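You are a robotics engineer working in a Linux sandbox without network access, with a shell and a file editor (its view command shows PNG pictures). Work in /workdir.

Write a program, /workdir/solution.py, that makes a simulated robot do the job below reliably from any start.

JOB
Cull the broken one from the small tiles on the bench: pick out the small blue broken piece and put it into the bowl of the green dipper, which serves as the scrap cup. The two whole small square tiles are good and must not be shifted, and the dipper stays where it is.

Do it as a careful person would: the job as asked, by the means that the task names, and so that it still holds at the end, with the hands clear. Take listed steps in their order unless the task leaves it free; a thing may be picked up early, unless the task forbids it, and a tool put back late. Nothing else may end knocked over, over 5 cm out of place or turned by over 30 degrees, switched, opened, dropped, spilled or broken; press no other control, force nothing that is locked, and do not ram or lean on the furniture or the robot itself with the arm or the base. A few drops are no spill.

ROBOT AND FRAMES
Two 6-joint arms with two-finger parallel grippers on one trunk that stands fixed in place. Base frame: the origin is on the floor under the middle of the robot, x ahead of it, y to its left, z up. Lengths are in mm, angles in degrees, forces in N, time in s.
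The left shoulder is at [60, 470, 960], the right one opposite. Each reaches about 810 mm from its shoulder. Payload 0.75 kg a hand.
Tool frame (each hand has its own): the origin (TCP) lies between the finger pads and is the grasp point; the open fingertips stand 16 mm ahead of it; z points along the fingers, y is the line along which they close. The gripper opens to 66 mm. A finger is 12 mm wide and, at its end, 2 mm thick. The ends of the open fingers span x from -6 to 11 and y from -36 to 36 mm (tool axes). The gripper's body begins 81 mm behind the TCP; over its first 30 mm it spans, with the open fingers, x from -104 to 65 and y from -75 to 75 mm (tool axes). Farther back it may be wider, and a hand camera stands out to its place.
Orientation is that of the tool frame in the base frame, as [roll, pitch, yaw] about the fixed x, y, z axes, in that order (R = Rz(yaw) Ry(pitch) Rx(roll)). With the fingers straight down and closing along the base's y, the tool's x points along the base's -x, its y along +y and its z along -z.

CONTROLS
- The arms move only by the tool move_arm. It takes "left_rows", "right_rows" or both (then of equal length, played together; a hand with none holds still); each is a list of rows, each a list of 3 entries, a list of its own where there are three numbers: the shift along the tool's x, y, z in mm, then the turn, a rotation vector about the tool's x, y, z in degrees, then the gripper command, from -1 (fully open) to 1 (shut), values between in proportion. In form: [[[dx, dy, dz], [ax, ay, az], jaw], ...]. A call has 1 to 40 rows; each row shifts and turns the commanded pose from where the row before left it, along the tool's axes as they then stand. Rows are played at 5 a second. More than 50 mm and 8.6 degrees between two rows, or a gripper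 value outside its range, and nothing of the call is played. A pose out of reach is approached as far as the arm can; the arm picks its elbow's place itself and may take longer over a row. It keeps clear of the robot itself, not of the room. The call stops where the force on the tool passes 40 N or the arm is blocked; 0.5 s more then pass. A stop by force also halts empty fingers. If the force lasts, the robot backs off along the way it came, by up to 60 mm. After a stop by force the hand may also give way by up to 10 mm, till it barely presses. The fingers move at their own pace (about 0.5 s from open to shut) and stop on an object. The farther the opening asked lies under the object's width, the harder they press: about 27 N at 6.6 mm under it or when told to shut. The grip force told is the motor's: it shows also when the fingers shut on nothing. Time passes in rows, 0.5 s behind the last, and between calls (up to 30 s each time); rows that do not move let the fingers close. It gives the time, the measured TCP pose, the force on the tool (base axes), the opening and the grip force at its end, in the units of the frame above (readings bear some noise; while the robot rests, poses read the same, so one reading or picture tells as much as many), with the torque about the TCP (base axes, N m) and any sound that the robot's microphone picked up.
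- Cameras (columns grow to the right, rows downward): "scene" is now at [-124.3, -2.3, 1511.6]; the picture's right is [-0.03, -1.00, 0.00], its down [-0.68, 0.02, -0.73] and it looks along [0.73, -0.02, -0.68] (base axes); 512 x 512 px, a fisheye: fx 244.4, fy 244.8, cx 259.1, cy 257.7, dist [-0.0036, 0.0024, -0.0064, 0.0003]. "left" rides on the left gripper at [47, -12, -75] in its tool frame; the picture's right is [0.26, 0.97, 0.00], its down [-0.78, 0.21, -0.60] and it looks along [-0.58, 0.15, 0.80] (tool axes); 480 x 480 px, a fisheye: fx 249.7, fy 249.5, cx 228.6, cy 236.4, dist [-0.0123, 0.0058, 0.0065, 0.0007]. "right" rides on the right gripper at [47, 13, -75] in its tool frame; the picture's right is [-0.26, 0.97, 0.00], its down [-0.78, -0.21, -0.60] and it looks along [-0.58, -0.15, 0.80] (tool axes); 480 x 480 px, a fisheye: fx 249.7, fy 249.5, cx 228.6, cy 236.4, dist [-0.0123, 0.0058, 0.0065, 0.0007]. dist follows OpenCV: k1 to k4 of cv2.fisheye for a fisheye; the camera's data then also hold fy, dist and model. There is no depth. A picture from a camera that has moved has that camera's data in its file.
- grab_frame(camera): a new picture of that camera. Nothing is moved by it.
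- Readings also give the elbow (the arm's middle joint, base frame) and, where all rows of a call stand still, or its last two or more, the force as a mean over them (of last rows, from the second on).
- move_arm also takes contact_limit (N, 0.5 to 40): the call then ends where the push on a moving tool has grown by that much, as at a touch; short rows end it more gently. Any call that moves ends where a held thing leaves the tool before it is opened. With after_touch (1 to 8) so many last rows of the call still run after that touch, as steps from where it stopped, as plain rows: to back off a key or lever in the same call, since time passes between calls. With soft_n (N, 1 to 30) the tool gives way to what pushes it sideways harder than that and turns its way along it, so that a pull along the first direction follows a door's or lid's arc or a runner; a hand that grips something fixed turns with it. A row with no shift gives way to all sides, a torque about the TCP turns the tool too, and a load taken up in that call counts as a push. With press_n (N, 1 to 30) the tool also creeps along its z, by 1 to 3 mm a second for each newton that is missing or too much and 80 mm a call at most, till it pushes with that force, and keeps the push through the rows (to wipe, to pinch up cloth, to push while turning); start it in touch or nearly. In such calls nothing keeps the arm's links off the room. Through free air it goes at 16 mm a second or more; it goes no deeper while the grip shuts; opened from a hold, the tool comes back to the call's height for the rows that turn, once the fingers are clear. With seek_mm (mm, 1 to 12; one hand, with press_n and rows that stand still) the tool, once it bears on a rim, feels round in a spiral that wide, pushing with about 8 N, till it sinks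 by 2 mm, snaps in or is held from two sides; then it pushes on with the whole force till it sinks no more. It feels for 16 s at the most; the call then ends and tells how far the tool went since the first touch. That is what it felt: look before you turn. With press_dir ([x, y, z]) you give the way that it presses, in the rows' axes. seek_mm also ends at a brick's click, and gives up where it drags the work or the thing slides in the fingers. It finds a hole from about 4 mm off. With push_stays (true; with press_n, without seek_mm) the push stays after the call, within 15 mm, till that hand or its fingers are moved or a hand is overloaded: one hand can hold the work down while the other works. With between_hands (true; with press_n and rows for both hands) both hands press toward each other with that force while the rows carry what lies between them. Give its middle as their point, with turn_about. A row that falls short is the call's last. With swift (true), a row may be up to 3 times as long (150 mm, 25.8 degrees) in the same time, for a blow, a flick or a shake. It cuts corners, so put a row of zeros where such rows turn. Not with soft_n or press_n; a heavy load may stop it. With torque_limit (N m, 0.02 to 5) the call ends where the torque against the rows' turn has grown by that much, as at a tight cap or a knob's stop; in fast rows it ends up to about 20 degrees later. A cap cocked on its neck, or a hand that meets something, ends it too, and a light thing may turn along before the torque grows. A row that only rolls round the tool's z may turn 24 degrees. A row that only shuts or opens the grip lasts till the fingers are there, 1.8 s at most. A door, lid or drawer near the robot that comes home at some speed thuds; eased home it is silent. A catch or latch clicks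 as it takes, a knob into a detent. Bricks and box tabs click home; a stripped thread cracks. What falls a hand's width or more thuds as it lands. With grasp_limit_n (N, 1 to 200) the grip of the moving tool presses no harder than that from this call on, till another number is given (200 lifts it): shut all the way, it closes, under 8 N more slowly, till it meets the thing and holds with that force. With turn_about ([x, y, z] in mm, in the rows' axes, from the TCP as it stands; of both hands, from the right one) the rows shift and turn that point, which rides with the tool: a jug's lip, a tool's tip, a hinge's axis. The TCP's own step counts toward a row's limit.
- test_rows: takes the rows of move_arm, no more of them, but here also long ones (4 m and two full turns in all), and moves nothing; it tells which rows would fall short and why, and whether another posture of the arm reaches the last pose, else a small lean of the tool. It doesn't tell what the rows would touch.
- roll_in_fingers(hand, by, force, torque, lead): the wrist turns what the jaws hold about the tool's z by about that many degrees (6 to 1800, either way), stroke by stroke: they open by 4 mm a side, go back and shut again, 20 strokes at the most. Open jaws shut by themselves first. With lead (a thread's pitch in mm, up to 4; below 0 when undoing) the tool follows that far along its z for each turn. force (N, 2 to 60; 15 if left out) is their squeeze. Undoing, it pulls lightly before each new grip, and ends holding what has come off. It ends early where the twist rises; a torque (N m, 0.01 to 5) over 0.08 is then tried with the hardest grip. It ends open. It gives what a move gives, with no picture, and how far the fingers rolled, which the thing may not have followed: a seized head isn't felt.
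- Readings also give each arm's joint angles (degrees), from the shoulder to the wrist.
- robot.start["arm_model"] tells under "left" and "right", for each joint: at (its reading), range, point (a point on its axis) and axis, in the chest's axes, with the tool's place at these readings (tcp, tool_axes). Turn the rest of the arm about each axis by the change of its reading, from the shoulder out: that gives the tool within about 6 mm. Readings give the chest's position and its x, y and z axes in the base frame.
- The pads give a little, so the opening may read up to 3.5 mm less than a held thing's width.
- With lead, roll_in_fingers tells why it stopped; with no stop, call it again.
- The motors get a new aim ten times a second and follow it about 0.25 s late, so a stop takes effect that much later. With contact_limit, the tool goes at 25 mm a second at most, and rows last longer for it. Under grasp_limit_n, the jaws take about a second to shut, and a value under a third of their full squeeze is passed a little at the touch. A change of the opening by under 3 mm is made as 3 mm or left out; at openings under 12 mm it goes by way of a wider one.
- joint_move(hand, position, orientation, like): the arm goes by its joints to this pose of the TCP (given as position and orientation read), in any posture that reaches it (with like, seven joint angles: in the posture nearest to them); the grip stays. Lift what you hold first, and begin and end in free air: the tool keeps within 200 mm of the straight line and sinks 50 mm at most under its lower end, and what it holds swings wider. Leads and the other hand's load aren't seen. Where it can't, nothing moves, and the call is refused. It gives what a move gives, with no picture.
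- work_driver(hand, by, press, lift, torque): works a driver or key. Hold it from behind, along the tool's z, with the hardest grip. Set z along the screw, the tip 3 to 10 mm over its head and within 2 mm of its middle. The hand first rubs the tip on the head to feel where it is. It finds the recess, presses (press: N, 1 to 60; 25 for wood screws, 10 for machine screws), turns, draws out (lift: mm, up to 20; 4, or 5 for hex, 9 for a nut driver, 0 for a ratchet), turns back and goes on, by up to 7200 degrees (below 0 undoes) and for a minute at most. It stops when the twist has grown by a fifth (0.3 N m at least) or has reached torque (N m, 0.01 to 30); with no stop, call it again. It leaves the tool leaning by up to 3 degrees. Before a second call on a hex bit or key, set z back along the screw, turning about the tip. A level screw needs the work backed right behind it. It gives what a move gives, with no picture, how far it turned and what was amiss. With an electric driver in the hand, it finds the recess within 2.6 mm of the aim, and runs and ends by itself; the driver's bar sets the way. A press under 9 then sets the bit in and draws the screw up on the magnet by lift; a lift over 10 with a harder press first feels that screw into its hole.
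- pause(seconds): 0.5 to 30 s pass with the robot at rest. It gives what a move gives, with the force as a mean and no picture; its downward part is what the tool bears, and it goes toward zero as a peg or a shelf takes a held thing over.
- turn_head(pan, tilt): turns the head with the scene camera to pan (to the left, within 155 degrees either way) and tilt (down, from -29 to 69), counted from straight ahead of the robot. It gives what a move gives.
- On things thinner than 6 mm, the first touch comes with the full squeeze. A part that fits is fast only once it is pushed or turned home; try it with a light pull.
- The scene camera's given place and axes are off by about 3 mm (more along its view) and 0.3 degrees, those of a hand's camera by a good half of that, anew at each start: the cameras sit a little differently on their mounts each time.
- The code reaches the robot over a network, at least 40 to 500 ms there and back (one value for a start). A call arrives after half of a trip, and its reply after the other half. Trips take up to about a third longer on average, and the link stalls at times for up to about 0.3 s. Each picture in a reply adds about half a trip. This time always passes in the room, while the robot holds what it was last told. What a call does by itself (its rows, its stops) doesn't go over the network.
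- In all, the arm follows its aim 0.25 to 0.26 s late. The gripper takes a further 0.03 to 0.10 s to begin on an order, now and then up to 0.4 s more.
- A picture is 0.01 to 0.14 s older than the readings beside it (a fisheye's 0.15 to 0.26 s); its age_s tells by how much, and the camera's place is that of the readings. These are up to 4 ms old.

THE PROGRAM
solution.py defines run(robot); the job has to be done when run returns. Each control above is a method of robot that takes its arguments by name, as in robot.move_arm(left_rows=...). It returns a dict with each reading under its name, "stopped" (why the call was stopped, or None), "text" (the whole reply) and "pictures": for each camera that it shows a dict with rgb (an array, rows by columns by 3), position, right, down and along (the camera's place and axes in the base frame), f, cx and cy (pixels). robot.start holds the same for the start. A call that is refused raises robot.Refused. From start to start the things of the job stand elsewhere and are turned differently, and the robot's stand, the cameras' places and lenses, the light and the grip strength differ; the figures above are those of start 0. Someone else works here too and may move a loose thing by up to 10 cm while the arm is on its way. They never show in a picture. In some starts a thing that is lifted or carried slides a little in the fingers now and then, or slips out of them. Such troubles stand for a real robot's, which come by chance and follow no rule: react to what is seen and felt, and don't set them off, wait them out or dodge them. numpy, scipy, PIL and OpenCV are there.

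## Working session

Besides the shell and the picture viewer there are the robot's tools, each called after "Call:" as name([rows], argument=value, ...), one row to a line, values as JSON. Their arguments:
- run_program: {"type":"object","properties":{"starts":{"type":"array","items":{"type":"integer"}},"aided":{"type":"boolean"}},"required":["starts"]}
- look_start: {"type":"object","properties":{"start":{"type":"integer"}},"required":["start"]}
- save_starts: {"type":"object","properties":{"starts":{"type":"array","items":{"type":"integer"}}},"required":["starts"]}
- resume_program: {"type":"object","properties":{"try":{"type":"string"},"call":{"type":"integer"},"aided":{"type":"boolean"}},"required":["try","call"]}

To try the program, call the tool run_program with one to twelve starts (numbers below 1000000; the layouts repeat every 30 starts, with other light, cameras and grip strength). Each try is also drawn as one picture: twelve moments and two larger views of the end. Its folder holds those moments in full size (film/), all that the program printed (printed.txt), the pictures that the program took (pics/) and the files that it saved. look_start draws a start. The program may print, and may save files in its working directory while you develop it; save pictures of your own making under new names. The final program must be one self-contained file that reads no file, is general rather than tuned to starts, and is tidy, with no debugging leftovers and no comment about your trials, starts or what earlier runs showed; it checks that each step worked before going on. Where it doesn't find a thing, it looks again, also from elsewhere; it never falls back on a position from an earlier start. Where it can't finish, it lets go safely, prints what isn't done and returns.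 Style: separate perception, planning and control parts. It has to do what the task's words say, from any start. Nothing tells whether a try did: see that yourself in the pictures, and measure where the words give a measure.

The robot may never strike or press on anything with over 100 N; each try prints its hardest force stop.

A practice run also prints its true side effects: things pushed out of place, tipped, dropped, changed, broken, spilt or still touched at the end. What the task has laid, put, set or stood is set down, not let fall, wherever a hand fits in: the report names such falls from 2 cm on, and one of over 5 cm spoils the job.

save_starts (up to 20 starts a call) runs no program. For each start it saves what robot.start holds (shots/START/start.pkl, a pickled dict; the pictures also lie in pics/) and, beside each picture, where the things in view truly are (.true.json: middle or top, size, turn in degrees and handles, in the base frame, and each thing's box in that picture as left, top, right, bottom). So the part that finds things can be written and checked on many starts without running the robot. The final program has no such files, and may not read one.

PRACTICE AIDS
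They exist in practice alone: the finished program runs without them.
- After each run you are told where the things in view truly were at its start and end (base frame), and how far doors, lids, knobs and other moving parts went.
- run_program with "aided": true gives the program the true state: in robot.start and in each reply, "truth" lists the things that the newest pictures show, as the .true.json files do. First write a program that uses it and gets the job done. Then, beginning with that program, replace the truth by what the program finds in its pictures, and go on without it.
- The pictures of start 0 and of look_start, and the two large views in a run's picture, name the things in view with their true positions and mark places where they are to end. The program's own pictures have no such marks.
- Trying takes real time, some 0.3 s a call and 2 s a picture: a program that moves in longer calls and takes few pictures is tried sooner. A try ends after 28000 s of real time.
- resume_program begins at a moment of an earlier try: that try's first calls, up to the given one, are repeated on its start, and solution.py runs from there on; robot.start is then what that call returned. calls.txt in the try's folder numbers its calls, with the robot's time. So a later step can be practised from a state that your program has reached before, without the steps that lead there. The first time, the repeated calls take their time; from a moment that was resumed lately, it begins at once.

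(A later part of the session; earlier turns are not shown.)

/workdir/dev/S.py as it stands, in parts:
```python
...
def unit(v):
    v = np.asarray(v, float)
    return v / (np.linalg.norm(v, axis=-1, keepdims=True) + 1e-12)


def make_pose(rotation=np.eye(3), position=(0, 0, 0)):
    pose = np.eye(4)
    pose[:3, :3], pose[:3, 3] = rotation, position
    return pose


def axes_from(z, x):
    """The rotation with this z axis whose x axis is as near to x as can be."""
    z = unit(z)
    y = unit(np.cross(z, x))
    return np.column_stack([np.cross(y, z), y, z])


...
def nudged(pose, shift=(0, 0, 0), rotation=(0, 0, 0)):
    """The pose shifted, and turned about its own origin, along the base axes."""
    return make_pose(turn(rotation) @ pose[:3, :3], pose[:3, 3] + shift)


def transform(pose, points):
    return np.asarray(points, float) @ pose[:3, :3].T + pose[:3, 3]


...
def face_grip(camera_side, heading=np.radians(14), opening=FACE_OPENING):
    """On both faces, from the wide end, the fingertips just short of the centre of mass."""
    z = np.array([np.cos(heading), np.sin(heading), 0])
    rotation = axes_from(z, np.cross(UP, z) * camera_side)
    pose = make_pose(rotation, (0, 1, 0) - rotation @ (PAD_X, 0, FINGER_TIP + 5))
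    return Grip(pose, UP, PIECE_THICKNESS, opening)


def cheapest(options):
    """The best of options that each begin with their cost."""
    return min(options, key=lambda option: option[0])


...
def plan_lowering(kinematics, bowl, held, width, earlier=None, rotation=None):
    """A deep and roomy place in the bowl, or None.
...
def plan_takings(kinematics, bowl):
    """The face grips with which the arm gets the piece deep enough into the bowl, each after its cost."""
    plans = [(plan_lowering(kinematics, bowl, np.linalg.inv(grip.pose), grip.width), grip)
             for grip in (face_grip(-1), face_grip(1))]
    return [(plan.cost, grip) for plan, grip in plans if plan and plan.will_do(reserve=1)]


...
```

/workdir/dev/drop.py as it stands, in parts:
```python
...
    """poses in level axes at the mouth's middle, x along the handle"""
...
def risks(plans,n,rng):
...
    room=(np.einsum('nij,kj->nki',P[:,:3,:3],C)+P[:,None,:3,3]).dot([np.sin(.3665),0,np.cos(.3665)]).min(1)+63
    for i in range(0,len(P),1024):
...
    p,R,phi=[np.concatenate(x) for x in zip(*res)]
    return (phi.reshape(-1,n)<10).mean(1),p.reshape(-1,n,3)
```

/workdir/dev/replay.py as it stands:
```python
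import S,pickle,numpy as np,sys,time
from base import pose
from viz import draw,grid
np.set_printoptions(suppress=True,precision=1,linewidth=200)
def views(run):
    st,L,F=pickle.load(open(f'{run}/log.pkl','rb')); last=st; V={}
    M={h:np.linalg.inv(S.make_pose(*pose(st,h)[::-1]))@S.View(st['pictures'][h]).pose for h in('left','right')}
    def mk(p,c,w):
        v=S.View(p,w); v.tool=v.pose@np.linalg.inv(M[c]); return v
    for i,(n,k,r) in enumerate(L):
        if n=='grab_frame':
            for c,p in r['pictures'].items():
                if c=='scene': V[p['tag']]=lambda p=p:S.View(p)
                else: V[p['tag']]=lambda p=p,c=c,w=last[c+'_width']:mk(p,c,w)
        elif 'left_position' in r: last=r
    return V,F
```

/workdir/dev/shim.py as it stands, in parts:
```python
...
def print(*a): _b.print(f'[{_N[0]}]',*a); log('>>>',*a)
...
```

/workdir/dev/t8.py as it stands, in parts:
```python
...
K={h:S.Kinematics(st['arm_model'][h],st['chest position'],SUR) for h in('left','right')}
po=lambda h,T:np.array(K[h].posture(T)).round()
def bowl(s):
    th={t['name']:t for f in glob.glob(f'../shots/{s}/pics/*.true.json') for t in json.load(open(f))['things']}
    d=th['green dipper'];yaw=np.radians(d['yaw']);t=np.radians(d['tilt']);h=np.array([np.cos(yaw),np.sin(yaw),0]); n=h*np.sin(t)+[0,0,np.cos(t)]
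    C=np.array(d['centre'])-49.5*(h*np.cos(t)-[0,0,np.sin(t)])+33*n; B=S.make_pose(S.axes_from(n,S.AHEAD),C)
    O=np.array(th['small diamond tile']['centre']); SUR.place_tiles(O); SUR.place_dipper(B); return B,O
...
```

View /workdir/v.png

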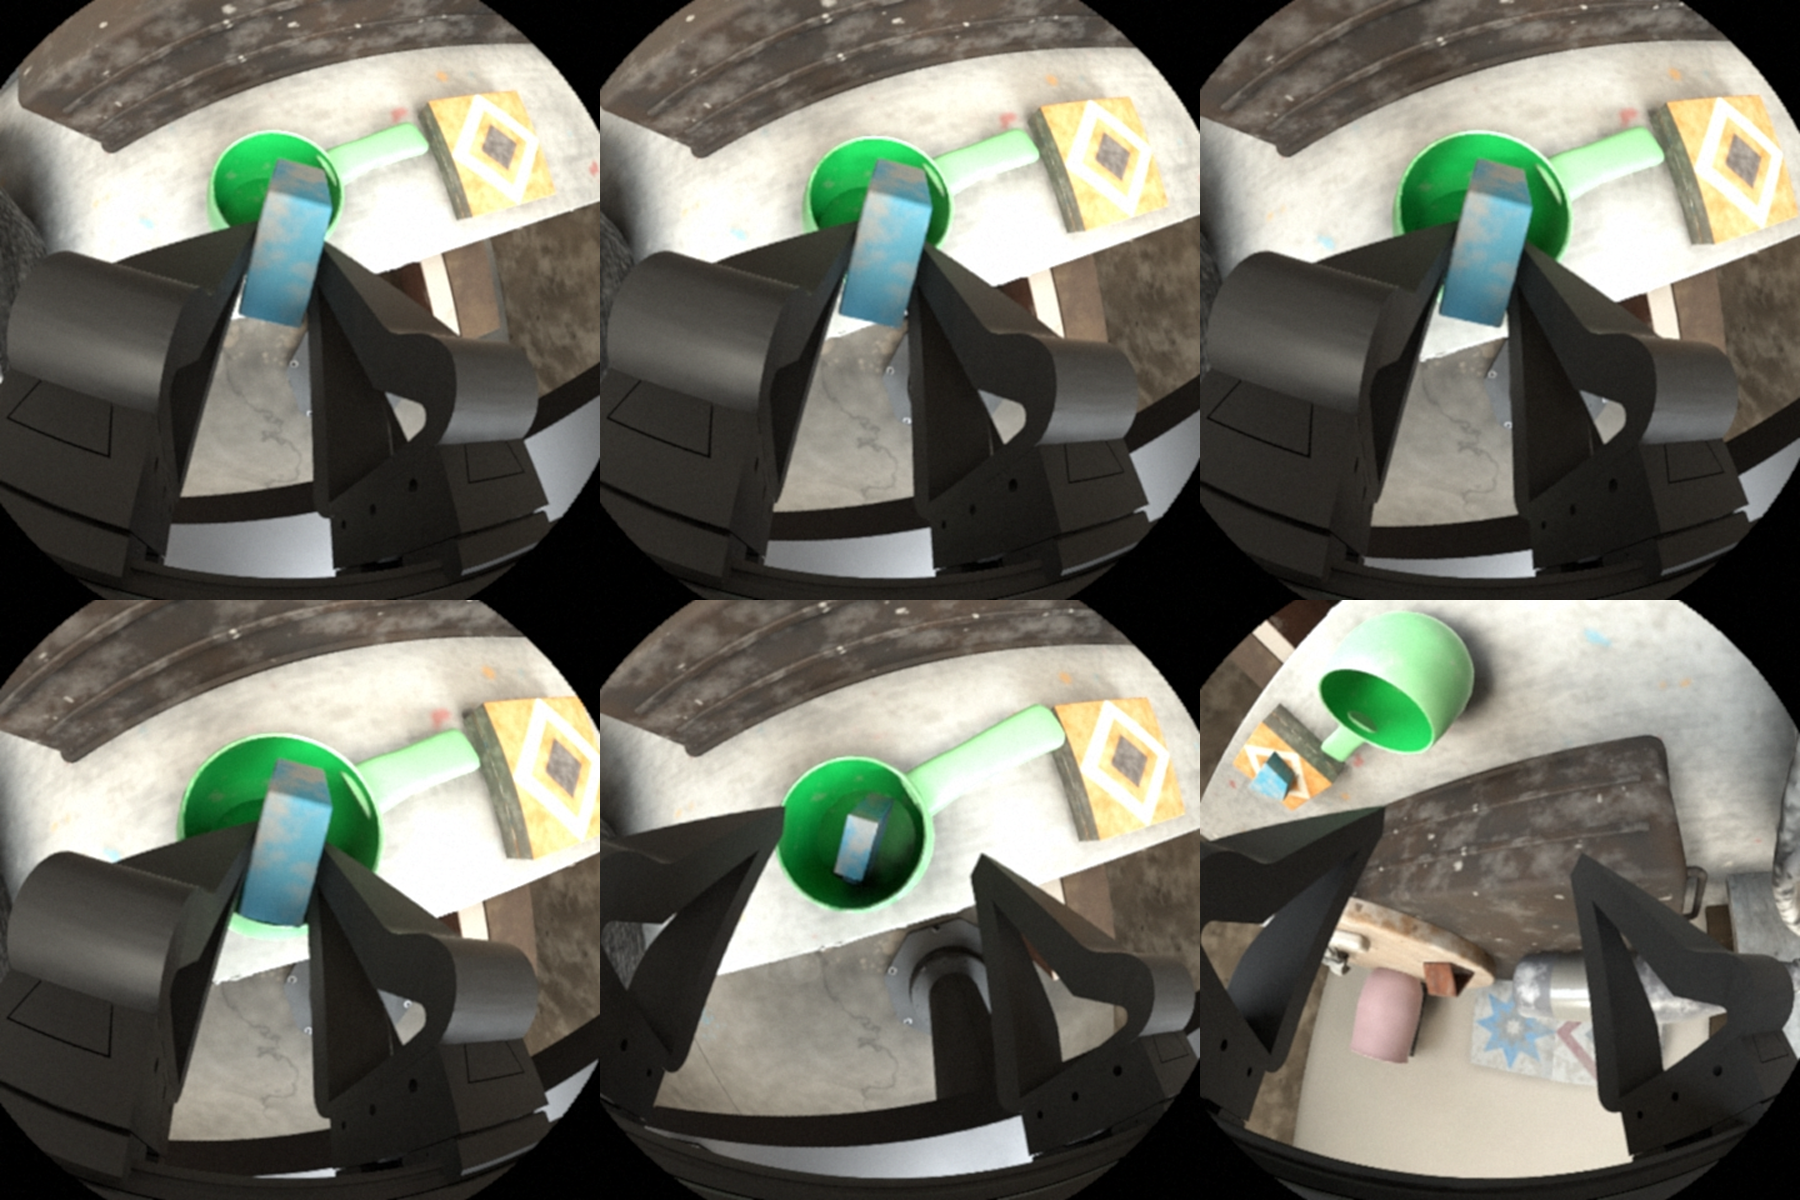

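```bash
cd /workdir/dev; cat t78.py; echo ------; cat drop.py; echo -----; cat t80.py; echo ----; cat t8.py; cat build.sh; cat inject.py; nproc
```

```text
import S,numpy as np,sys,drop
from t8 import *

rows=[]
for s in (map(int,sys.argv[2:]) if len(sys.argv)>2 else range(30)):
    B,O=bowl(s); C=B[:3,3]; n=B[:3,2]; hd=S.unit(n*(1,1,0)); Di=np.linalg.inv(S.make_pose(S.axes_from(S.UP,hd),C))
    for cs in(-1,1):
        H=np.linalg.inv(S.face_grip(cs).pose);l=S.plan_lowering(K['left'],B,H,18); T=l.tool; Q=Di@T@H; c=S.transform(Q,np.c_[S.PIECE_OUTLINE,np.zeros(4)])
        rows.append((s,l.cost,(Q,Di@T,Di[:3,:3]@l.way),'c%4.0f d%3.0f r%3.0f roll %4.0f view %2.0f head %3.0f sh %3.0f bl %3.0f'%(l.cost,l.depth,l.room,po('left',T)[3],np.degrees(S.angle_between(S.transform(T,S.CAMERA)-C,n)),np.degrees(np.arctan2(abs((c[2]-c[1])[1]),(c[2]-c[1])[0])),c[1,0],c[2,0])))
r,_=drop.risks([x[2] for x in rows],20,np.random.default_rng(0)); r=r*np.array([x[0] not in(5,25) for x in rows])
best=[]
for i in range(0,len(rows),2):
    print('%2d'%rows[i][0],' | '.join('%s risk %2.0f'%(rows[j][3],100*r[j]) for j in(i,i+1))); best.append(r[i+(rows[i+1][1]<rows[i][1])])
print('mean %.2f best %.2f'%(100*r.mean(),100*np.mean(best)))
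------
# vectorised drop model: prism in a bowl that is hinged on the edge of its bottom
import numpy as np, S, cv2
f32=np.float32
PROF=np.array([(38,0),(42,-14),(44,-30),(43,-42),(39,-54),(34,-63),(0,-63)],float)
def _sdf(prof):
    r,z=np.meshgrid(np.arange(0,80,.25),np.arange(-80,40,.25),indexing='ij'); P=np.stack([r,z],-1)
    inward=S.unit(np.diff(prof,axis=0))[:,::-1]*(1,-1)
    g=((P[...,None,:]-prof[1:])*inward).sum(-1); i=g.argmin(-1)
    d=g.min(-1); d[z>0]=9
    return np.concatenate([d[...,None],inward[i]],-1).astype(f32)
SDF=_sdf(PROF)
C=S.PIECE_CORNERS.astype(f32); NRM=S.PIECE_NORMALS.astype(f32); FD=S.PIECE_FACE_DISTANCES.astype(f32)
g=np.stack(np.meshgrid(np.arange(-35,36.),np.arange(-20,28.),np.arange(-8.5,9)),-1).reshape(-1,3); g=g[(g@NRM.T<FD).all(1)]
IB=(g**2).sum(1).mean()*np.eye(3)-g.T@g/len(g); IBI=np.linalg.inv(IB).astype(f32); IB=IB.astype(f32)
RIMP=S.RIM[::2].astype(f32)
FING=np.array([(S.PAD_X+e*(6+.22*b),s,16-b) for s in(-1,1) for e in(-1,1) for b in(0,12)],f32)
def cross(a,b):
    return np.stack([a[...,1]*b[...,2]-a[...,2]*b[...,1],a[...,2]*b[...,0]-a[...,0]*b[...,2],a[...,0]*b[...,1]-a[...,1]*b[...,0]],-1)
def ry(a):
    c,s=np.cos(a),np.sin(a); R=np.zeros(a.shape+(3,3),f32); R[:,0,0]=R[:,2,2]=c; R[:,0,2]=s; R[:,2,0]=-s; R[:,1,1]=1; return R
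PIV=np.array([24,0,-66],f32)
def drop(piece,tool,way,mu=.6,md=.55,com=(6,36),tilt=21,opening=25,T=1.5,dt=6e-4,shrink=0,ledge=0,lift=0):
    """poses in level axes at the mouth's middle, x along the handle"""
    shrink=np.asarray(shrink,f32).reshape(-1,1); lift=np.asarray(lift,f32).reshape(-1,1); ledge=np.asarray(ledge,f32).reshape(-1,1); N=len(piece); t0=f32(np.radians(tilt)); phi=np.full(N,t0,f32); dphi=np.zeros(N,f32)
    mouth=-(ry(phi[:1])[0]@PIV)
    p=(piece[:,:3,3]+mouth).astype(f32); R=piece[:,:3,:3].astype(f32); v=np.zeros((N,3),f32); w=v.copy()
    fl=FING*(1,opening/2,1); fp=(np.einsum('nij,kj->nki',tool[:,:3,:3],fl)+tool[:,None,:3,3]+mouth).astype(f32); way=way.astype(f32)
    mu=np.broadcast_to(np.asarray(mu,f32).reshape(-1,1),(N,1)); md=np.asarray(md,f32)
    mus=np.concatenate([np.repeat(mu,9,1),np.ones((N,8),f32)],1); Id=md*(com[0]**2+com[1]**2+55**2)
    ft=np.zeros((N,17,3),f32); k,c=f32(4e4),f32(170); ar=np.arange(N); dt=f32(dt); near=None
    for it in range(int(T/dt)):
        t=it*dt; D=ry(phi); Rt=R.transpose(0,2,1); Dt=D.transpose(0,2,1)
        rc=C@Rt; b=(rc+p[:,None])@D+PIV
        r0=np.hypot(b[...,0],b[...,1])+f32(1e-4); r=r0+shrink; i=np.clip((r*4).astype(int),0,319); j=np.clip(((b[...,2]+80)*4).astype(int),0,479)
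        s=SDF[i,j]; d1=s[...,0]+(r-i*f32(.25))*s[...,1]+(b[...,2]+80-j*f32(.25))*s[...,2]
        n1=np.stack([s[...,1]*b[...,0]/r0,s[...,1]*b[...,1]/r0,s[...,2]],-1)
        df=b[...,2]+63-lift; n1=np.where((df<d1)[...,None],np.array([0,0,1],f32),n1); d1=np.minimum(d1,df)
        u=b-np.array([54.5,0,-20],f32); u[...,1]-=np.clip(u[...,1],-10,10); du=np.sqrt((u*u).sum(-1)); dl=du-12-ledge; m=dl<d1
        n1=np.where(m[...,None],u/du[...,None],n1)@Dt; d1=np.minimum(d1,dl)
        if it%8==0: near=(((((RIMP-PIV)@Dt-p[:,None])@R)@NRM.T)-FD).max(-1).argmin(1)
        back=f32(max(t-.6,0)*80)
        ro=np.concatenate([(RIMP[near]-PIV)[:,None]@Dt,fp-(back*way)[:,None]],1)-p[:,None]
        e=(ro@R)@NRM.T-FD; a=e.argmax(-1); d2=e.max(-1); n2=-NRM[a]@Rt
        rr=np.concatenate([rc,ro],1); n=np.concatenate([n1,n2],1); pen=-np.concatenate([d1,d2],1)
        vr=v[:,None]+cross(w[:,None],rr); X=rr[:,:9]+p[:,None]
        vr[:,:9,0]-=dphi[:,None]*X[...,2]; vr[:,:9,2]+=dphi[:,None]*X[...,0]
        if t>.6: vr[:,9:]+=80*way[:,None]
        vn=(vr*n).sum(-1); fn=np.maximum(k*np.minimum(pen,1.5)-c*vn,0)*(pen>0)
        vt=vr-vn[...,None]*n; ft-=k*dt*vt; ft-=(ft*n).sum(-1,keepdims=True)*n
        lim=mus*fn; ft*=np.minimum(1,lim/(np.sqrt((ft*ft).sum(-1))+f32(1e-3)))[...,None]
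        f=ft-f32(.5)*c*vt; f*=np.minimum(1,lim/(np.sqrt((f*f).sum(-1))+f32(1e-3)))[...,None]
        f+=fn[...,None]*n
        F=f.sum(1); F[:,2]-=9810; M=cross(rr,f).sum(1)
        tq=-(X[...,2]*f[:,:9,0]-X[...,0]*f[:,:9,2]).sum(1)+md*9810*(com[0]*np.cos(phi)+com[1]*np.sin(phi))
        wb=(w[:,None]@R)[:,0]; Mb=(M[:,None]@R)[:,0]-cross(wb,wb@IB)
        w=((wb+dt*Mb@IBI)[:,None]@Rt)[:,0]; v+=dt*F; p+=dt*v
        dphi+=dt*(tq/Id).astype(f32); phi+=dt*dphi; stop=(phi>t0)|(phi<0); dphi[stop]=0; phi=np.clip(phi,0,t0)
        R=R+dt*cross(w[:,None],Rt).transpose(0,2,1)
        if it%10==0: R=f32(1.5)*R-f32(.5)*R@(R.transpose(0,2,1)@R)
    return p,R,np.degrees(phi)
from scipy.spatial.transform import Rotation as Ro
def jitter(P,Tl,way,n,rng,mm=2,deg=2.5):
    Ps,Ts,Ws=[],[],[]; Bi=np.linalg.inv(S.make_pose(S.turn(S.LEFT*np.radians(21))))
    for _ in range(n):
        Q=S.nudged(P,rng.normal(0,mm,3),np.radians(rng.normal(0,deg,3)))
        for _ in range(20):
            if gap(S.transform(Bi@Q,S.PIECE_CORNERS)).min()>0: break
            Q=S.nudged(Q,-way)
        Ps.append(Q); Ts.append(Q@np.linalg.inv(P)@Tl); Ws.append(way)
    return np.array(Ps),np.array(Ts),np.array(Ws)
def gap(b):
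    r=np.hypot(b[:,0],b[:,1]); return SDF[np.clip((r*4).astype(int),0,319),np.clip(((b[:,2]+80)*4).astype(int),0,479),0]+9*(b[:,2]>-20)
def risks(plans,n,rng):
    J=[jitter(*o,n,rng,3,3.5) for o in plans]; P,T,W=[np.concatenate(x) for x in zip(*J)]; res=[]
    room=(np.einsum('nij,kj->nki',P[:,:3,:3],C)+P[:,None,:3,3]).dot([np.sin(.3665),0,np.cos(.3665)]).min(1)+63
    for i in range(0,len(P),1024):
        m=len(P[i:i+1024]); res.append(drop(P[i:i+1024],T[i:i+1024],W[i:i+1024],rng.uniform(.2,.5,m),md=rng.uniform(.8,1.3,m),T=1.4,shrink=rng.uniform(0,1.5,m),ledge=rng.uniform(2,5,m)))
    p,R,phi=[np.concatenate(x) for x in zip(*res)]
    return (phi.reshape(-1,n)<10).mean(1),p.reshape(-1,n,3)
-----
import S,numpy as np,sys,drop
from t8 import *
S.WS,S.TS,S.WB,S.TB,S.RB=map(float,sys.argv[1].split(','))
rows=[]; rng=np.random.default_rng(0); LS=list(map(int,sys.argv[2:])); m=10
for s in LS:
    B,O=bowl(s); C=B[:3,3]; n=B[:3,2]; hd=S.unit(n*(1,1,0)); Di=np.linalg.inv(S.make_pose(S.axes_from(S.UP,hd),C))
    grip=S.cheapest(S.plan_takings(K['left'],B))[1]
    for k in range(m):
        H=S.nudged(np.linalg.inv(grip.pose),(rng.normal(0,2.2),0,rng.normal(1.5,3)),S.LEFT*np.radians(rng.normal(0,2.5)))
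        l=S.plan_lowering(K['left'],B,H,18); T=l.tool; Q=Di@T@H
        rows.append(((Q,Di@T,Di[:3,:3]@l.way),l.depth,l.room,abs(po('left',T)[3])))
r,_=drop.risks([x[0] for x in rows],24,rng); r=r.reshape(-1,m); X=np.array([x[1:] for x in rows]).reshape(-1,m,3)
print(sys.argv[1],'mean %.2f'%(100*r.mean()))
for s,a,x in zip(LS,r,X): print(' L%2d risk %4.1f depth %2.0f (%2.0f) room %4.1f (%3.1f) roll %3.0f'%(s,100*a.mean(),x[:,0].mean(),x[:,0].min(),x[:,1].mean(),x[:,1].min(),np.median(x[:,2])))
----
import S,pickle,numpy as np,json,glob,time,sys
np.set_printoptions(suppress=True,precision=0,linewidth=200)
st=pickle.load(open('../shots/0/start.pkl','rb'))
SUR=S.Surroundings()
K={h:S.Kinematics(st['arm_model'][h],st['chest position'],SUR) for h in('left','right')}
po=lambda h,T:np.array(K[h].posture(T)).round()
def bowl(s):
    th={t['name']:t for f in glob.glob(f'../shots/{s}/pics/*.true.json') for t in json.load(open(f))['things']}
    d=th['green dipper'];yaw=np.radians(d['yaw']);t=np.radians(d['tilt']);h=np.array([np.cos(yaw),np.sin(yaw),0]); n=h*np.sin(t)+[0,0,np.cos(t)]
    C=np.array(d['centre'])-49.5*(h*np.cos(t)-[0,0,np.sin(t)])+33*n; B=S.make_pose(S.axes_from(n,S.AHEAD),C)
    O=np.array(th['small diamond tile']['centre']); SUR.place_tiles(O); SUR.place_dipper(B); return B,O
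if __name__=='__main__':
  for s in range(30):
    B,O=bowl(s); C=B[:3,3]; n=B[:3,2]; side=S.unit(np.cross(S.UP,n)); hd=S.unit(n*(1,1,0))
    print(s,C[:2]-O[:2],'%.0f'%np.degrees(np.arctan2(n[1],n[0])),end=' '); t0=time.time()
    for h,cs in(('left',-1),('left',1)):
        H=np.linalg.inv(S.face_grip(cs).pose);l=S.plan_lowering(K[h],B,H,18)
        if l is None: print('| none',end=' '); continue
        T=l.tool; P=T@H
        print('| c%4.0f d%3.0f r%3.0f lean %2.0f roll %4.0f view %2.0f along %3.0f'%(l.cost,l.depth,l.parameters[3],np.degrees(np.arccos(-T[2,2])),po(h,T)[3],np.degrees(S.angle_between(S.transform(T,S.CAMERA)-C,n)),(P[:3,3]-C)@hd),np.array(K[h].room(T)),end=' ')
    c,ts=S.plan_bowl_views(K['left'],S.make_pose(position=C)); print('V %.0f'%c,po('left',ts[0])[3],'t%.1f'%(time.time()-t0))
cd /workdir/dev; cat p0_head.py p1_perc.py p2_plan.py p3_ctrl.py > S.py
if [ "$1" = final ]; then grep -v '# DEV$' S.py > ../solution.py; else cat S.py shim.py > ../solution.py; fi
if [ "$1" = inject ]; then sed "s/@MODES@/$2/" inject.py >> ../solution.py; fi
python3 -c "import ast;ast.parse(open('../solution.py').read())"

# ---- fault injection (development only) ----
_MODES='@MODES@'
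_S={'mode':None,'done':False,'arm':None}
def _once(m):
    if _S['mode']==m and not _S['done']:
        _S['done']=True; print('INJECT',m); return True
def _drop(arm):
    arm._play([[[0,0,0],[0,0,0],-.9]]*3); arm._play(arm._still(3))
_play0=Arm._play
def _play(s,rows):
    if _S['arm'] is s and len(rows)>10:
        _S['arm']=None; k=int(len(rows)*_S['at'])
        if _S['mode'] in 'BD':
            rows=[[d,a,-.9 if k<=i<k+3 else j] for i,(d,a,j) in enumerate(rows)]
        else:
            s.robot.move_arm(**{s.name+'_rows':s._still(4)},grasp_limit_n=1); _play0(s,rows)
            s._read(s.robot.move_arm(**{s.name+'_rows':s._still(4)},grasp_limit_n=200)); return
    _play0(s,rows)
Arm._play=_play
_ho=Job.hand_over
def _hand_over(s,g):
    if _once('A'): _drop(g)
    if _once('B') or _once('H'): _S['arm']=g
    _ho(s,g)
    if _once('C'): _drop(s.other(g))
    if _once('D') or _once('I'): _S['arm']=s.other(g)
    if _once('E'): s.bowl=nudged(s.bowl,_S['d']*(55+45*_S['at']))
    if _once('F'): s.bowl=nudged(s.bowl,_S['d']*(15+35*_S['at']))
Job.hand_over=_hand_over
_cd=Approach.come_down
def _come_down(s):
    if _once('G'): s.piece=nudged(s.piece,_S['d']*(10+25*_S['at']))
    _cd(s)
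Approach.come_down=_come_down
_pg=possible_grips
def possible_grips(piece):
    for c,g in _pg(piece): yield c-(300 if _S['mode']=='L' and piece[2,3]>875 and g.width==50 else 0),g
_run2=run
def run(robot):
    r=np.random.default_rng(int(robot.start['pictures']['scene']['rgb'].sum()))
    a=r.uniform(1.6,4.7); _S.update(mode=_MODES[r.integers(len(_MODES))],at=r.uniform(.3,.9),d=np.array([np.cos(a),np.sin(a),0]))
    _run2(robot)
2
```

```bash
cd /workdir/dev; cat p0_head.py p1_perc.py p2_plan.py p3_ctrl.py > S.py; cat > t82.py <<'E'
import S,numpy as np,sys,drop
from t8 import *
for s in range(30):
    B,O=bowl(s); C=B[:3,3]; n=B[:3,2]; hd=S.unit(n*(1,1,0)); Di=np.linalg.inv(S.make_pose(S.axes_from(S.UP,hd),C))
    out='%2d C %s O %s hd %4.0f'%(s,C[:2],O[:2],np.degrees(np.arctan2(n[1],n[0])))
    for h in('left','right'):
        best=None
        for cs in(-1,1):
            H=np.linalg.inv(S.face_grip(cs).pose);l=S.plan_lowering(K[h],B,H,18)
            if l and (best is None or l.cost<best[0].cost): best=(l,H)
        if best is None: out+=' | none'; continue
        l,H=best; T=l.tool; Q=Di@T@H; c=S.transform(Q,np.c_[S.PIECE_OUTLINE,np.zeros(4)])
        out+=' | c%4.0f d%3.0f r%3.0f roll %4.0f head %3.0f sh %3.0f bl %3.0f'%(l.cost,l.depth,l.room,po(h,T)[3],np.degrees(np.arctan2(abs((c[2]-c[1])[1]),(c[2]-c[1])[0])),c[1,0],c[2,0])
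    print(out,flush=True)
E
time python3 t82.py
```

```text
 0 C [555.  51.] O [ 500. -130.] hd  -95 | c -48 d 11 r  9 roll -160 head  24 sh -19 bl  19 | c -40 d 10 r  8 roll  145 head  13 sh -38 bl   4
 1 C [511. 103.] O [ 500. -130.] hd -113 | c -69 d 26 r 10 roll  -72 head  39 sh -22 bl  17 | c -35 d  7 r  8 roll  144 head  22 sh -39 bl   3
 2 C [542.  69.] O [ 550. -130.] hd   81 | c -71 d 26 r 10 roll   15 head  50 sh -28 bl   4 | c  20 d -1 r  3 roll -160 head  18 sh -10 bl  17
 3 C [539.  38.] O [ 550. -130.] hd   34 | c -56 d 17 r  9 roll  149 head  36 sh -19 bl  16 | c   8 d -0 r  4 roll  160 head  12 sh -11 bl  20
 4 C [431.  61.] O [ 450. -130.] hd   68 | c -76 d 27 r 11 roll   10 head  59 sh -20 bl   6 | c -23 d  6 r  6 roll -152 head  20 sh -13 bl  21
 5 C [487.  42.] O [ 500. -130.] hd  172 | c -71 d 23 r 11 roll   -5 head  39 sh -35 bl   3 | c -61 d 20 r 10 roll   82 head  11 sh -42 bl   5
 6 C [493.  76.] O [ 450. -130.] hd -107 | c -66 d 24 r 10 roll  -82 head  39 sh -20 bl  18 | c -55 d 14 r 10 roll  -16 head   8 sh -42 bl   3
 7 C [477.  31.] O [ 450. -180.] hd -125 | c -65 d 22 r 10 roll  -69 head  37 sh -21 bl  18 | c -72 d 26 r 10 roll   -0 head   5 sh -44 bl   4
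 8 C [465.  54.] O [ 450. -180.] hd  -62 | c -54 d 18 r  8 roll  156 head  28 sh -18 bl  20 | c -58 d 16 r 10 roll -132 head  59 sh -19 bl   3
 9 C [478.  70.] O [ 500. -130.] hd   63 | c -75 d 27 r 10 roll   21 head  57 sh -22 bl   4 | c  -2 d  2 r  4 roll -159 head  14 sh -12 bl  21
10 C [497.  84.] O [ 500. -130.] hd  -52 | c -50 d 14 r  8 roll  152 head  25 sh -18 bl  21 | c -43 d  9 r  9 roll -145 head  55 sh -17 bl   3
11 C [486.  -8.] O [ 450. -180.] hd   95 | c -71 d 25 r 10 roll   -8 head  47 sh -29 bl   4 | c -49 d 15 r  9 roll -158 head  48 sh -16 bl  11
12 C [513.  59.] O [ 500. -130.] hd  116 | c -75 d 26 r 11 roll   -8 head  31 sh -33 bl   9 | c -31 d  6 r  7 roll  159 head  31 sh -15 bl  16
13 C [526.  34.] O [ 500. -180.] hd -136 | c -61 d 20 r 10 roll -144 head  49 sh -20 bl  10 | c -62 d 19 r 10 roll    2 head   2 sh -43 bl   3
14 C [496.  38.] O [ 500. -180.] hd  -45 | c -34 d  8 r  6 roll  156 head  14 sh -18 bl  22 | c -54 d 13 r 10 roll -148 head  51 sh -19 bl   7
15 C [474.  10.] O [ 500. -180.] hd   76 | c -73 d 26 r 10 roll   11 head  50 sh -28 bl   4 | c -41 d 10 r  8 roll -158 head  29 sh -15 bl  20
16 C [552. 107.] O [ 500. -130.] hd -100 | c -60 d 19 r 10 roll -160 head  35 sh -19 bl  17 | c -11 d  1 r  7 roll  -78 head  42 sh -27 bl  10
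17 C [529.  73.] O [ 500. -130.] hd  105 | c -75 d 27 r 11 roll  -10 head  47 sh -29 bl   4 | c  -6 d  3 r  5 roll -160 head  35 sh -13 bl  11
18 C [497.  23.] O [ 500. -130.] hd  110 | c -75 d 26 r 11 roll    2 head  25 sh -37 bl   7 | c -49 d 12 r  9 roll  159 head  30 sh -17 bl  18
19 C [454. 113.] O [ 450. -130.] hd  -65 | c -69 d 25 r 10 roll   61 head  43 sh -19 bl  17 | c -44 d  9 r  9 roll -134 head  59 sh -18 bl   3
20 C [479.  58.] O [ 500. -130.] hd  -74 | c -56 d 17 r  9 roll  158 head  38 sh -16 bl  18 | c -57 d 15 r 10 roll  -14 head  47 sh -28 bl   4
21 C [424. -28.] O [ 450. -180.] hd   84 | c -75 d 27 r 11 roll    4 head  42 sh -32 bl   4 | c -60 d 20 r 10 roll -158 head  43 sh -17 bl  15
22 C [494.  53.] O [ 500. -130.] hd  -44 | c -38 d 10 r  7 roll  155 head  15 sh -19 bl  22 | c -51 d 12 r 10 roll -155 head  54 sh -19 bl   4
23 C [533. 112.] O [ 550. -130.] hd   -4 | c -52 d 17 r  9 roll   13 head  33 sh -17 bl  19 | c  36 d -1 r  3 roll  158 head  26 sh -10 bl  12
24 C [510.  52.] O [ 500. -130.] hd   59 | c -69 d 23 r 10 roll   28 head  58 sh -22 bl   4 | c   2 d  1 r  4 roll -160 head  11 sh -12 bl  21
25 C [555.  14.] O [ 550. -130.] hd -177 | c -62 d 19 r 10 roll  -80 head  25 sh -40 bl   4 | c -57 d 14 r 10 roll   79 head  29 sh -38 bl   5
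26 C [483. 137.] O [ 500. -130.] hd  -90 | c -72 d 26 r 11 roll  -83 head  49 sh -19 bl  13 | c -26 d  4 r  7 roll   79 head  49 sh -27 bl   5
27 C [503.   4.] O [ 500. -180.] hd  -79 | c -40 d 11 r  8 roll  159 head  33 sh -14 bl  19 | c -66 d 22 r 10 roll   -2 head  56 sh -24 bl   3
28 C [578.  56.] O [ 550. -130.] hd -132 | c -55 d 14 r 10 roll -146 head  49 sh -19 bl   8 | c -27 d  7 r  7 roll -160 head  15 sh -38 bl   1
29 C [442.  70.] O [ 450. -130.] hd   54 | c -75 d 27 r 11 roll   26 head  58 sh -20 bl   6 | c -10 d  3 r  5 roll -159 head  10 sh -14 bl  22
real	2m44.156s
user	5m25.438s
sys	0m0.072s
```

```bash
cd /workdir/dev; cat > t83.py <<'E'
import S,numpy as np,sys,drop
from t8 import *
h=sys.argv[1]
rows=[]; rng=np.random.default_rng(0); LS=list(map(int,sys.argv[2:])); m=8
for s in LS:
    B,O=bowl(s); C=B[:3,3]; n=B[:3,2]; hd=S.unit(n*(1,1,0)); Di=np.linalg.inv(S.make_pose(S.axes_from(S.UP,hd),C))
    grip=S.cheapest(S.plan_takings(K[h],B))[1]
    for k in range(m):
        H=S.nudged(np.linalg.inv(grip.pose),(rng.normal(0,2.2),0,rng.normal(1.5,3)),S.LEFT*np.radians(rng.normal(0,2.5)))
        l=S.plan_lowering(K[h],B,H,18); T=l.tool; Q=Di@T@H
        rows.append(((Q,Di@T,Di[:3,:3]@l.way),l.depth,l.room,abs(po(h,T)[3]),l.cost))
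r,_=drop.risks([x[0] for x in rows],24,rng); r=r.reshape(-1,m); X=np.array([x[1:] for x in rows]).reshape(-1,m,4)
print(h,'mean %.2f'%(100*r.mean()))
for s,a,x in zip(LS,r,X): print(' L%2d risk %4.1f depth %2.0f (%2.0f) room %4.1f (%3.1f) roll %3.0f cost %4.0f'%(s,100*a.mean(),x[:,0].mean(),x[:,0].min(),x[:,1].mean(),x[:,1].min(),np.median(x[:,2]),x[:,3].mean()))
E
export OMP_NUM_THREADS=1 OPENBLAS_NUM_THREADS=1; time (python3 t83.py left 0 3 8 10 14 20 22 23 27 28 > /tmp/l.txt & python3 t83.py right 0 8 10 14 20 22 27 > /tmp/r.txt; wait); cat /tmp/l.txt /tmp/r.txt
```

```text
left mean 1.61
 L 0 risk  0.0 depth 13 (10) room  8.6 (7.7) roll 160 cost  -49
 L 3 risk  0.5 depth 17 (11) room  9.5 (9.0) roll 152 cost  -57
 L 8 risk  0.0 depth 18 (16) room  8.8 (8.1) roll 155 cost  -55
 L10 risk  1.0 depth 17 (11) room  8.2 (7.7) roll 152 cost  -52
 L14 risk  2.6 depth  9 ( 7) room  6.8 (5.7) roll 156 cost  -36
 L20 risk  0.0 depth 19 (18) room  9.7 (9.2) roll 158 cost  -58
 L22 risk  3.6 depth 11 ( 9) room  7.4 (6.9) roll 154 cost  -41
 L23 risk  0.5 depth 15 (12) room  8.8 (8.6) roll 107 cost  -52
 L27 risk  3.1 depth 11 ( 9) room  7.5 (6.4) roll 159 cost  -40
 L28 risk  4.7 depth 15 (11) room 10.1 (9.3) roll 146 cost  -56
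right mean 2.46
 L 0 risk  0.0 depth 10 ( 9) room  8.5 (7.9) roll 144 cost  -41
 L 8 risk  1.0 depth 18 (17) room  9.9 (9.2) roll  24 cost  -60
 L10 risk  4.7 depth 10 ( 8) room  9.3 (8.5) roll 146 cost  -45
 L14 risk  3.1 depth 15 (11) room 10.0 (9.4) roll 146 cost  -56
 L20 risk  2.1 depth 16 (14) room  9.9 (9.2) roll  15 cost  -58
 L22 risk  4.7 depth 14 (11) room 10.3 (10.2) roll 150 cost  -54
 L27 risk  1.6 depth 22 (20) room  9.6 (9.1) roll  14 cost  -66
real	2m55.321s
user	4m35.859s
sys	0m0.189s
```

```bash
cd /workdir/dev; sh build.sh; cat shim.py | head -60; cat t65.py; cat t73.py
```

```text
# ---- development shim ----
import pickle as _pk, traceback as _tb
from PIL import Image as _Im
_DEV=open('dev.txt','w')
import builtins as _b
def log(*a): _b.print(*a,file=_DEV,flush=True)
def print(*a): _b.print(f'[{_N[0]}]',*a); log('>>>',*a)
_LOG=[]; _IMS=[]; _N=[0]; _FITS=[]
def _draw(view,place,pieces=(),mouths=(),text='',reach=75,size=300):
    c=CloseUp(view,np.array(place,float),reach); im=(255*np.clip(c.rgb/255,0,1)**.85).astype(np.uint8); k=size/im.shape[0]
    im=cv2.resize(im,(size,size),interpolation=cv2.INTER_CUBIC)
    P=lambda X:(((c.project(X)+.5)*k-.5)*16).astype(np.int32)
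    for T,col in zip(pieces,[(255,0,0),(255,255,0)]):
        if T is None: continue
        q=P(transform(T,PIECE_CORNERS))
        cv2.polylines(im,[q[:4],q[4:]]+[q[[i,i+4]] for i in range(4)],True,col,1,cv2.LINE_AA,4)
    a=np.linspace(0,6.283,60)
    for T,col in zip(mouths,[(255,0,255),(255,255,0)]):
        if T is None: continue
        cv2.polylines(im,[P(transform(T,np.c_[np.cos(a),np.sin(a),0*a]*MOUTH_RADIUS)),P(transform(T,[[0,0,0],[0,0,-63]]))],True,col,1,cv2.LINE_AA,4)
    cv2.putText(im,text,(3,14),0,.45,(0,0,0),3);cv2.putText(im,text,(3,14),0,.45,(255,255,0),1)
    return im
def _wrap(name,kind):
    f=globals()[name]
    def g(view,*a):
        if name=='track_held_piece': g0=view.held; guess=view.tool@g0
        else: g0=guess=a[0]
        r=f(view,*a); a=a[1:]
        if name=='find_bowl':
            for v in view[:-1]:
                _FITS.append((name,v.tag,g0,a,r and r.pose,-1)); _IMS.append(_draw(v,guess[:3,3],mouths=[r and r.pose],text=v.tag,reach=70))
            view=view[-1]
            if r: log('        tilt %.0f to %.0f'%(np.degrees(np.arccos(r.pose[2,2])),np.degrees(np.arctan2(r.pose[1,2],r.pose[0,2]))))
        pl=guess if guess.ndim==1 else guess[:3,3]
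        T=None if r is None else r.pose; q=-1 if r is None else r.quality
        _FITS.append((name,view.tag,g0,a,T,q))
        log(f'   [{view.tag}] {name} q={q:.2f}',None if T is None else (T[:3,3].round(1),(T[:3,3]-pl).round(1)),'' if T is None or guess.ndim==1 else np.degrees(turn_between(guess,T)).round(1))
        _IMS.append(_draw(view,pl if T is None else T[:3,3],**{kind:[T]},text=f'{view.tag} {name[:10]} {q:.2f}',reach=55 if kind=='pieces' else 70))
        return r
    globals()[name]=g
_wrap('find_resting_piece','pieces');_wrap('track_resting_piece','pieces');_wrap('track_held_piece','pieces');_wrap('track_piece','pieces');_wrap('find_bowl','mouths')
_vi=View.__init__
def _vinit(s,p,*a,**k): _vi(s,p,*a,**k); s.tag=p.get('tag','?')
View.__init__=_vinit
def _tq(r,h):
    p=np.array(r[h+'_position'])-(60,470 if h=='left' else -470,960)
    return (np.cross(p,r[h+'_force'])/1000+r[h+'_moment'])@unit(np.cross(p,UP))
class _Spy:
    def __init__(s,r): s._r=r; s.start=r.start; s.Refused=r.Refused
    def __getattr__(s,n):
        f=getattr(s._r,n)
        def g(**k):
            r=f(**k); _N[0]+=1
            for c,p in r.get('pictures',{}).items(): p['tag']=f'{_N[0]}{c[0]}'
            _LOG.append((n,k,r))
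            for t in r.get('truth',[]) if n=='grab_frame' else []:
                if t['name'] in('green dipper','broken tile piece'): log('        TRUE',t['name'][:6],t['centre'],t.get('yaw'),t.get('tilt'))
            if n=='move_arm':
# piece pose at release, in level axes of the dipper (along handle, aside, up; from the mouth's middle)
from replay import *
import glob
np.set_printoptions(precision=0,suppress=True,linewidth=200)
rows=[]
for run in sorted(sum([glob.glob('../runs/'+g) for g in sys.argv[1:]],[])):
    try: st,L,F=pickle.load(open(f'{run}/log.pkl','rb'))
    except: continue
    idx=[i for i,(n,k,r) in enumerate(L) if n=='move_arm' and 'left_rows' in k and 23<r['left_width']<28]
    if not idx: continue
    i=idx[0]; V,_=views(run)
    H=[f for f in F if f[0]=='track_held_piece' and int(f[1][:-1])<=i+1][-1]; held=np.linalg.inv(V[H[1]]().tool)@H[4]
    Bf=[f for f in F if f[0]=='find_bowl' and f[4] is not None and int(f[1][:-1])<=i+1][-1]; B=Bf[4]
    if int(Bf[1][:-1])!=i: continue
    tool=V[Bf[1]]().tool; P=tool@held
    hd=S.unit(B[:3,2]*(1,1,0)); D=S.make_pose(S.axes_from(S.UP,hd),B[:3,3]); Q=np.linalg.inv(D)@P
    c=S.transform(Q,np.c_[S.PIECE_OUTLINE,np.zeros(4)])
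    gap=S.floor_gap(S.transform(np.linalg.inv(B)@P,S.PIECE_CORNERS)).min()
    s=int(run.split('start')[1])
    rows.append((s%30,f'{run[8:]:14s} L{s%30:2d} COM {Q[:3,3]} sharp {c[1]} blunt {c[2]} back {c[3]} heel {c[0]} off-plane {np.degrees(np.arcsin(abs(Q[0,2]))):3.0f} facetilt {np.degrees(np.arcsin(Q[2,2])):3.0f} gap {gap:.0f} tilt {np.degrees(np.arccos(B[2,2])):.0f}'))
for _,r in sorted(rows): print(r)
# final tilt from the last view (free tilt), with floor circles
from replay import *
import glob,cv2
from PIL import Image
ims=[]
for run in sorted(sum([glob.glob('../runs/'+g) for g in sys.argv[1:]],[])):
    V,F=views(run)
    B=[f for f in F if f[0]=='find_bowl' and f[4] is not None]
    f=B[-1]; v=V[f[1]](); T=f[4]; n=B[1][4][:3,2]; hd=S.unit(n*(1,1,0))
    c=S.CloseUp(v,T[:3,3]-20*n,55); im=np.clip(255*(c.rgb/255).clip(0,1)**.7,0,255).astype(np.uint8); k=2; im=cv2.resize(im,None,fx=k,fy=k,interpolation=cv2.INTER_CUBIC)
    for tilt,col in((21,(255,0,0)),(0,(255,255,0))):
        G=S.make_pose(S.axes_from(hd*np.sin(np.radians(tilt))+S.UP*np.cos(np.radians(tilt)),hd),T[:3,3])
        for q in c.project(S.transform(G,S.CIRCLE*28+(0,0,-63))): cv2.circle(im,(int(q[0]*k),int(q[1]*k)),1,col,-1)
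    s=int(run.split('start')[1]); cv2.putText(im,f'{s} L{s%30}',(3,14),0,.5,(255,0,0),2); ims.append(im)
ims+=[ims[0]*0]*(-len(ims)%4)
Image.fromarray(np.vstack([np.hstack(ims[i:i+4]) for i in range(0,len(ims),4)])).save('../v.png')
```

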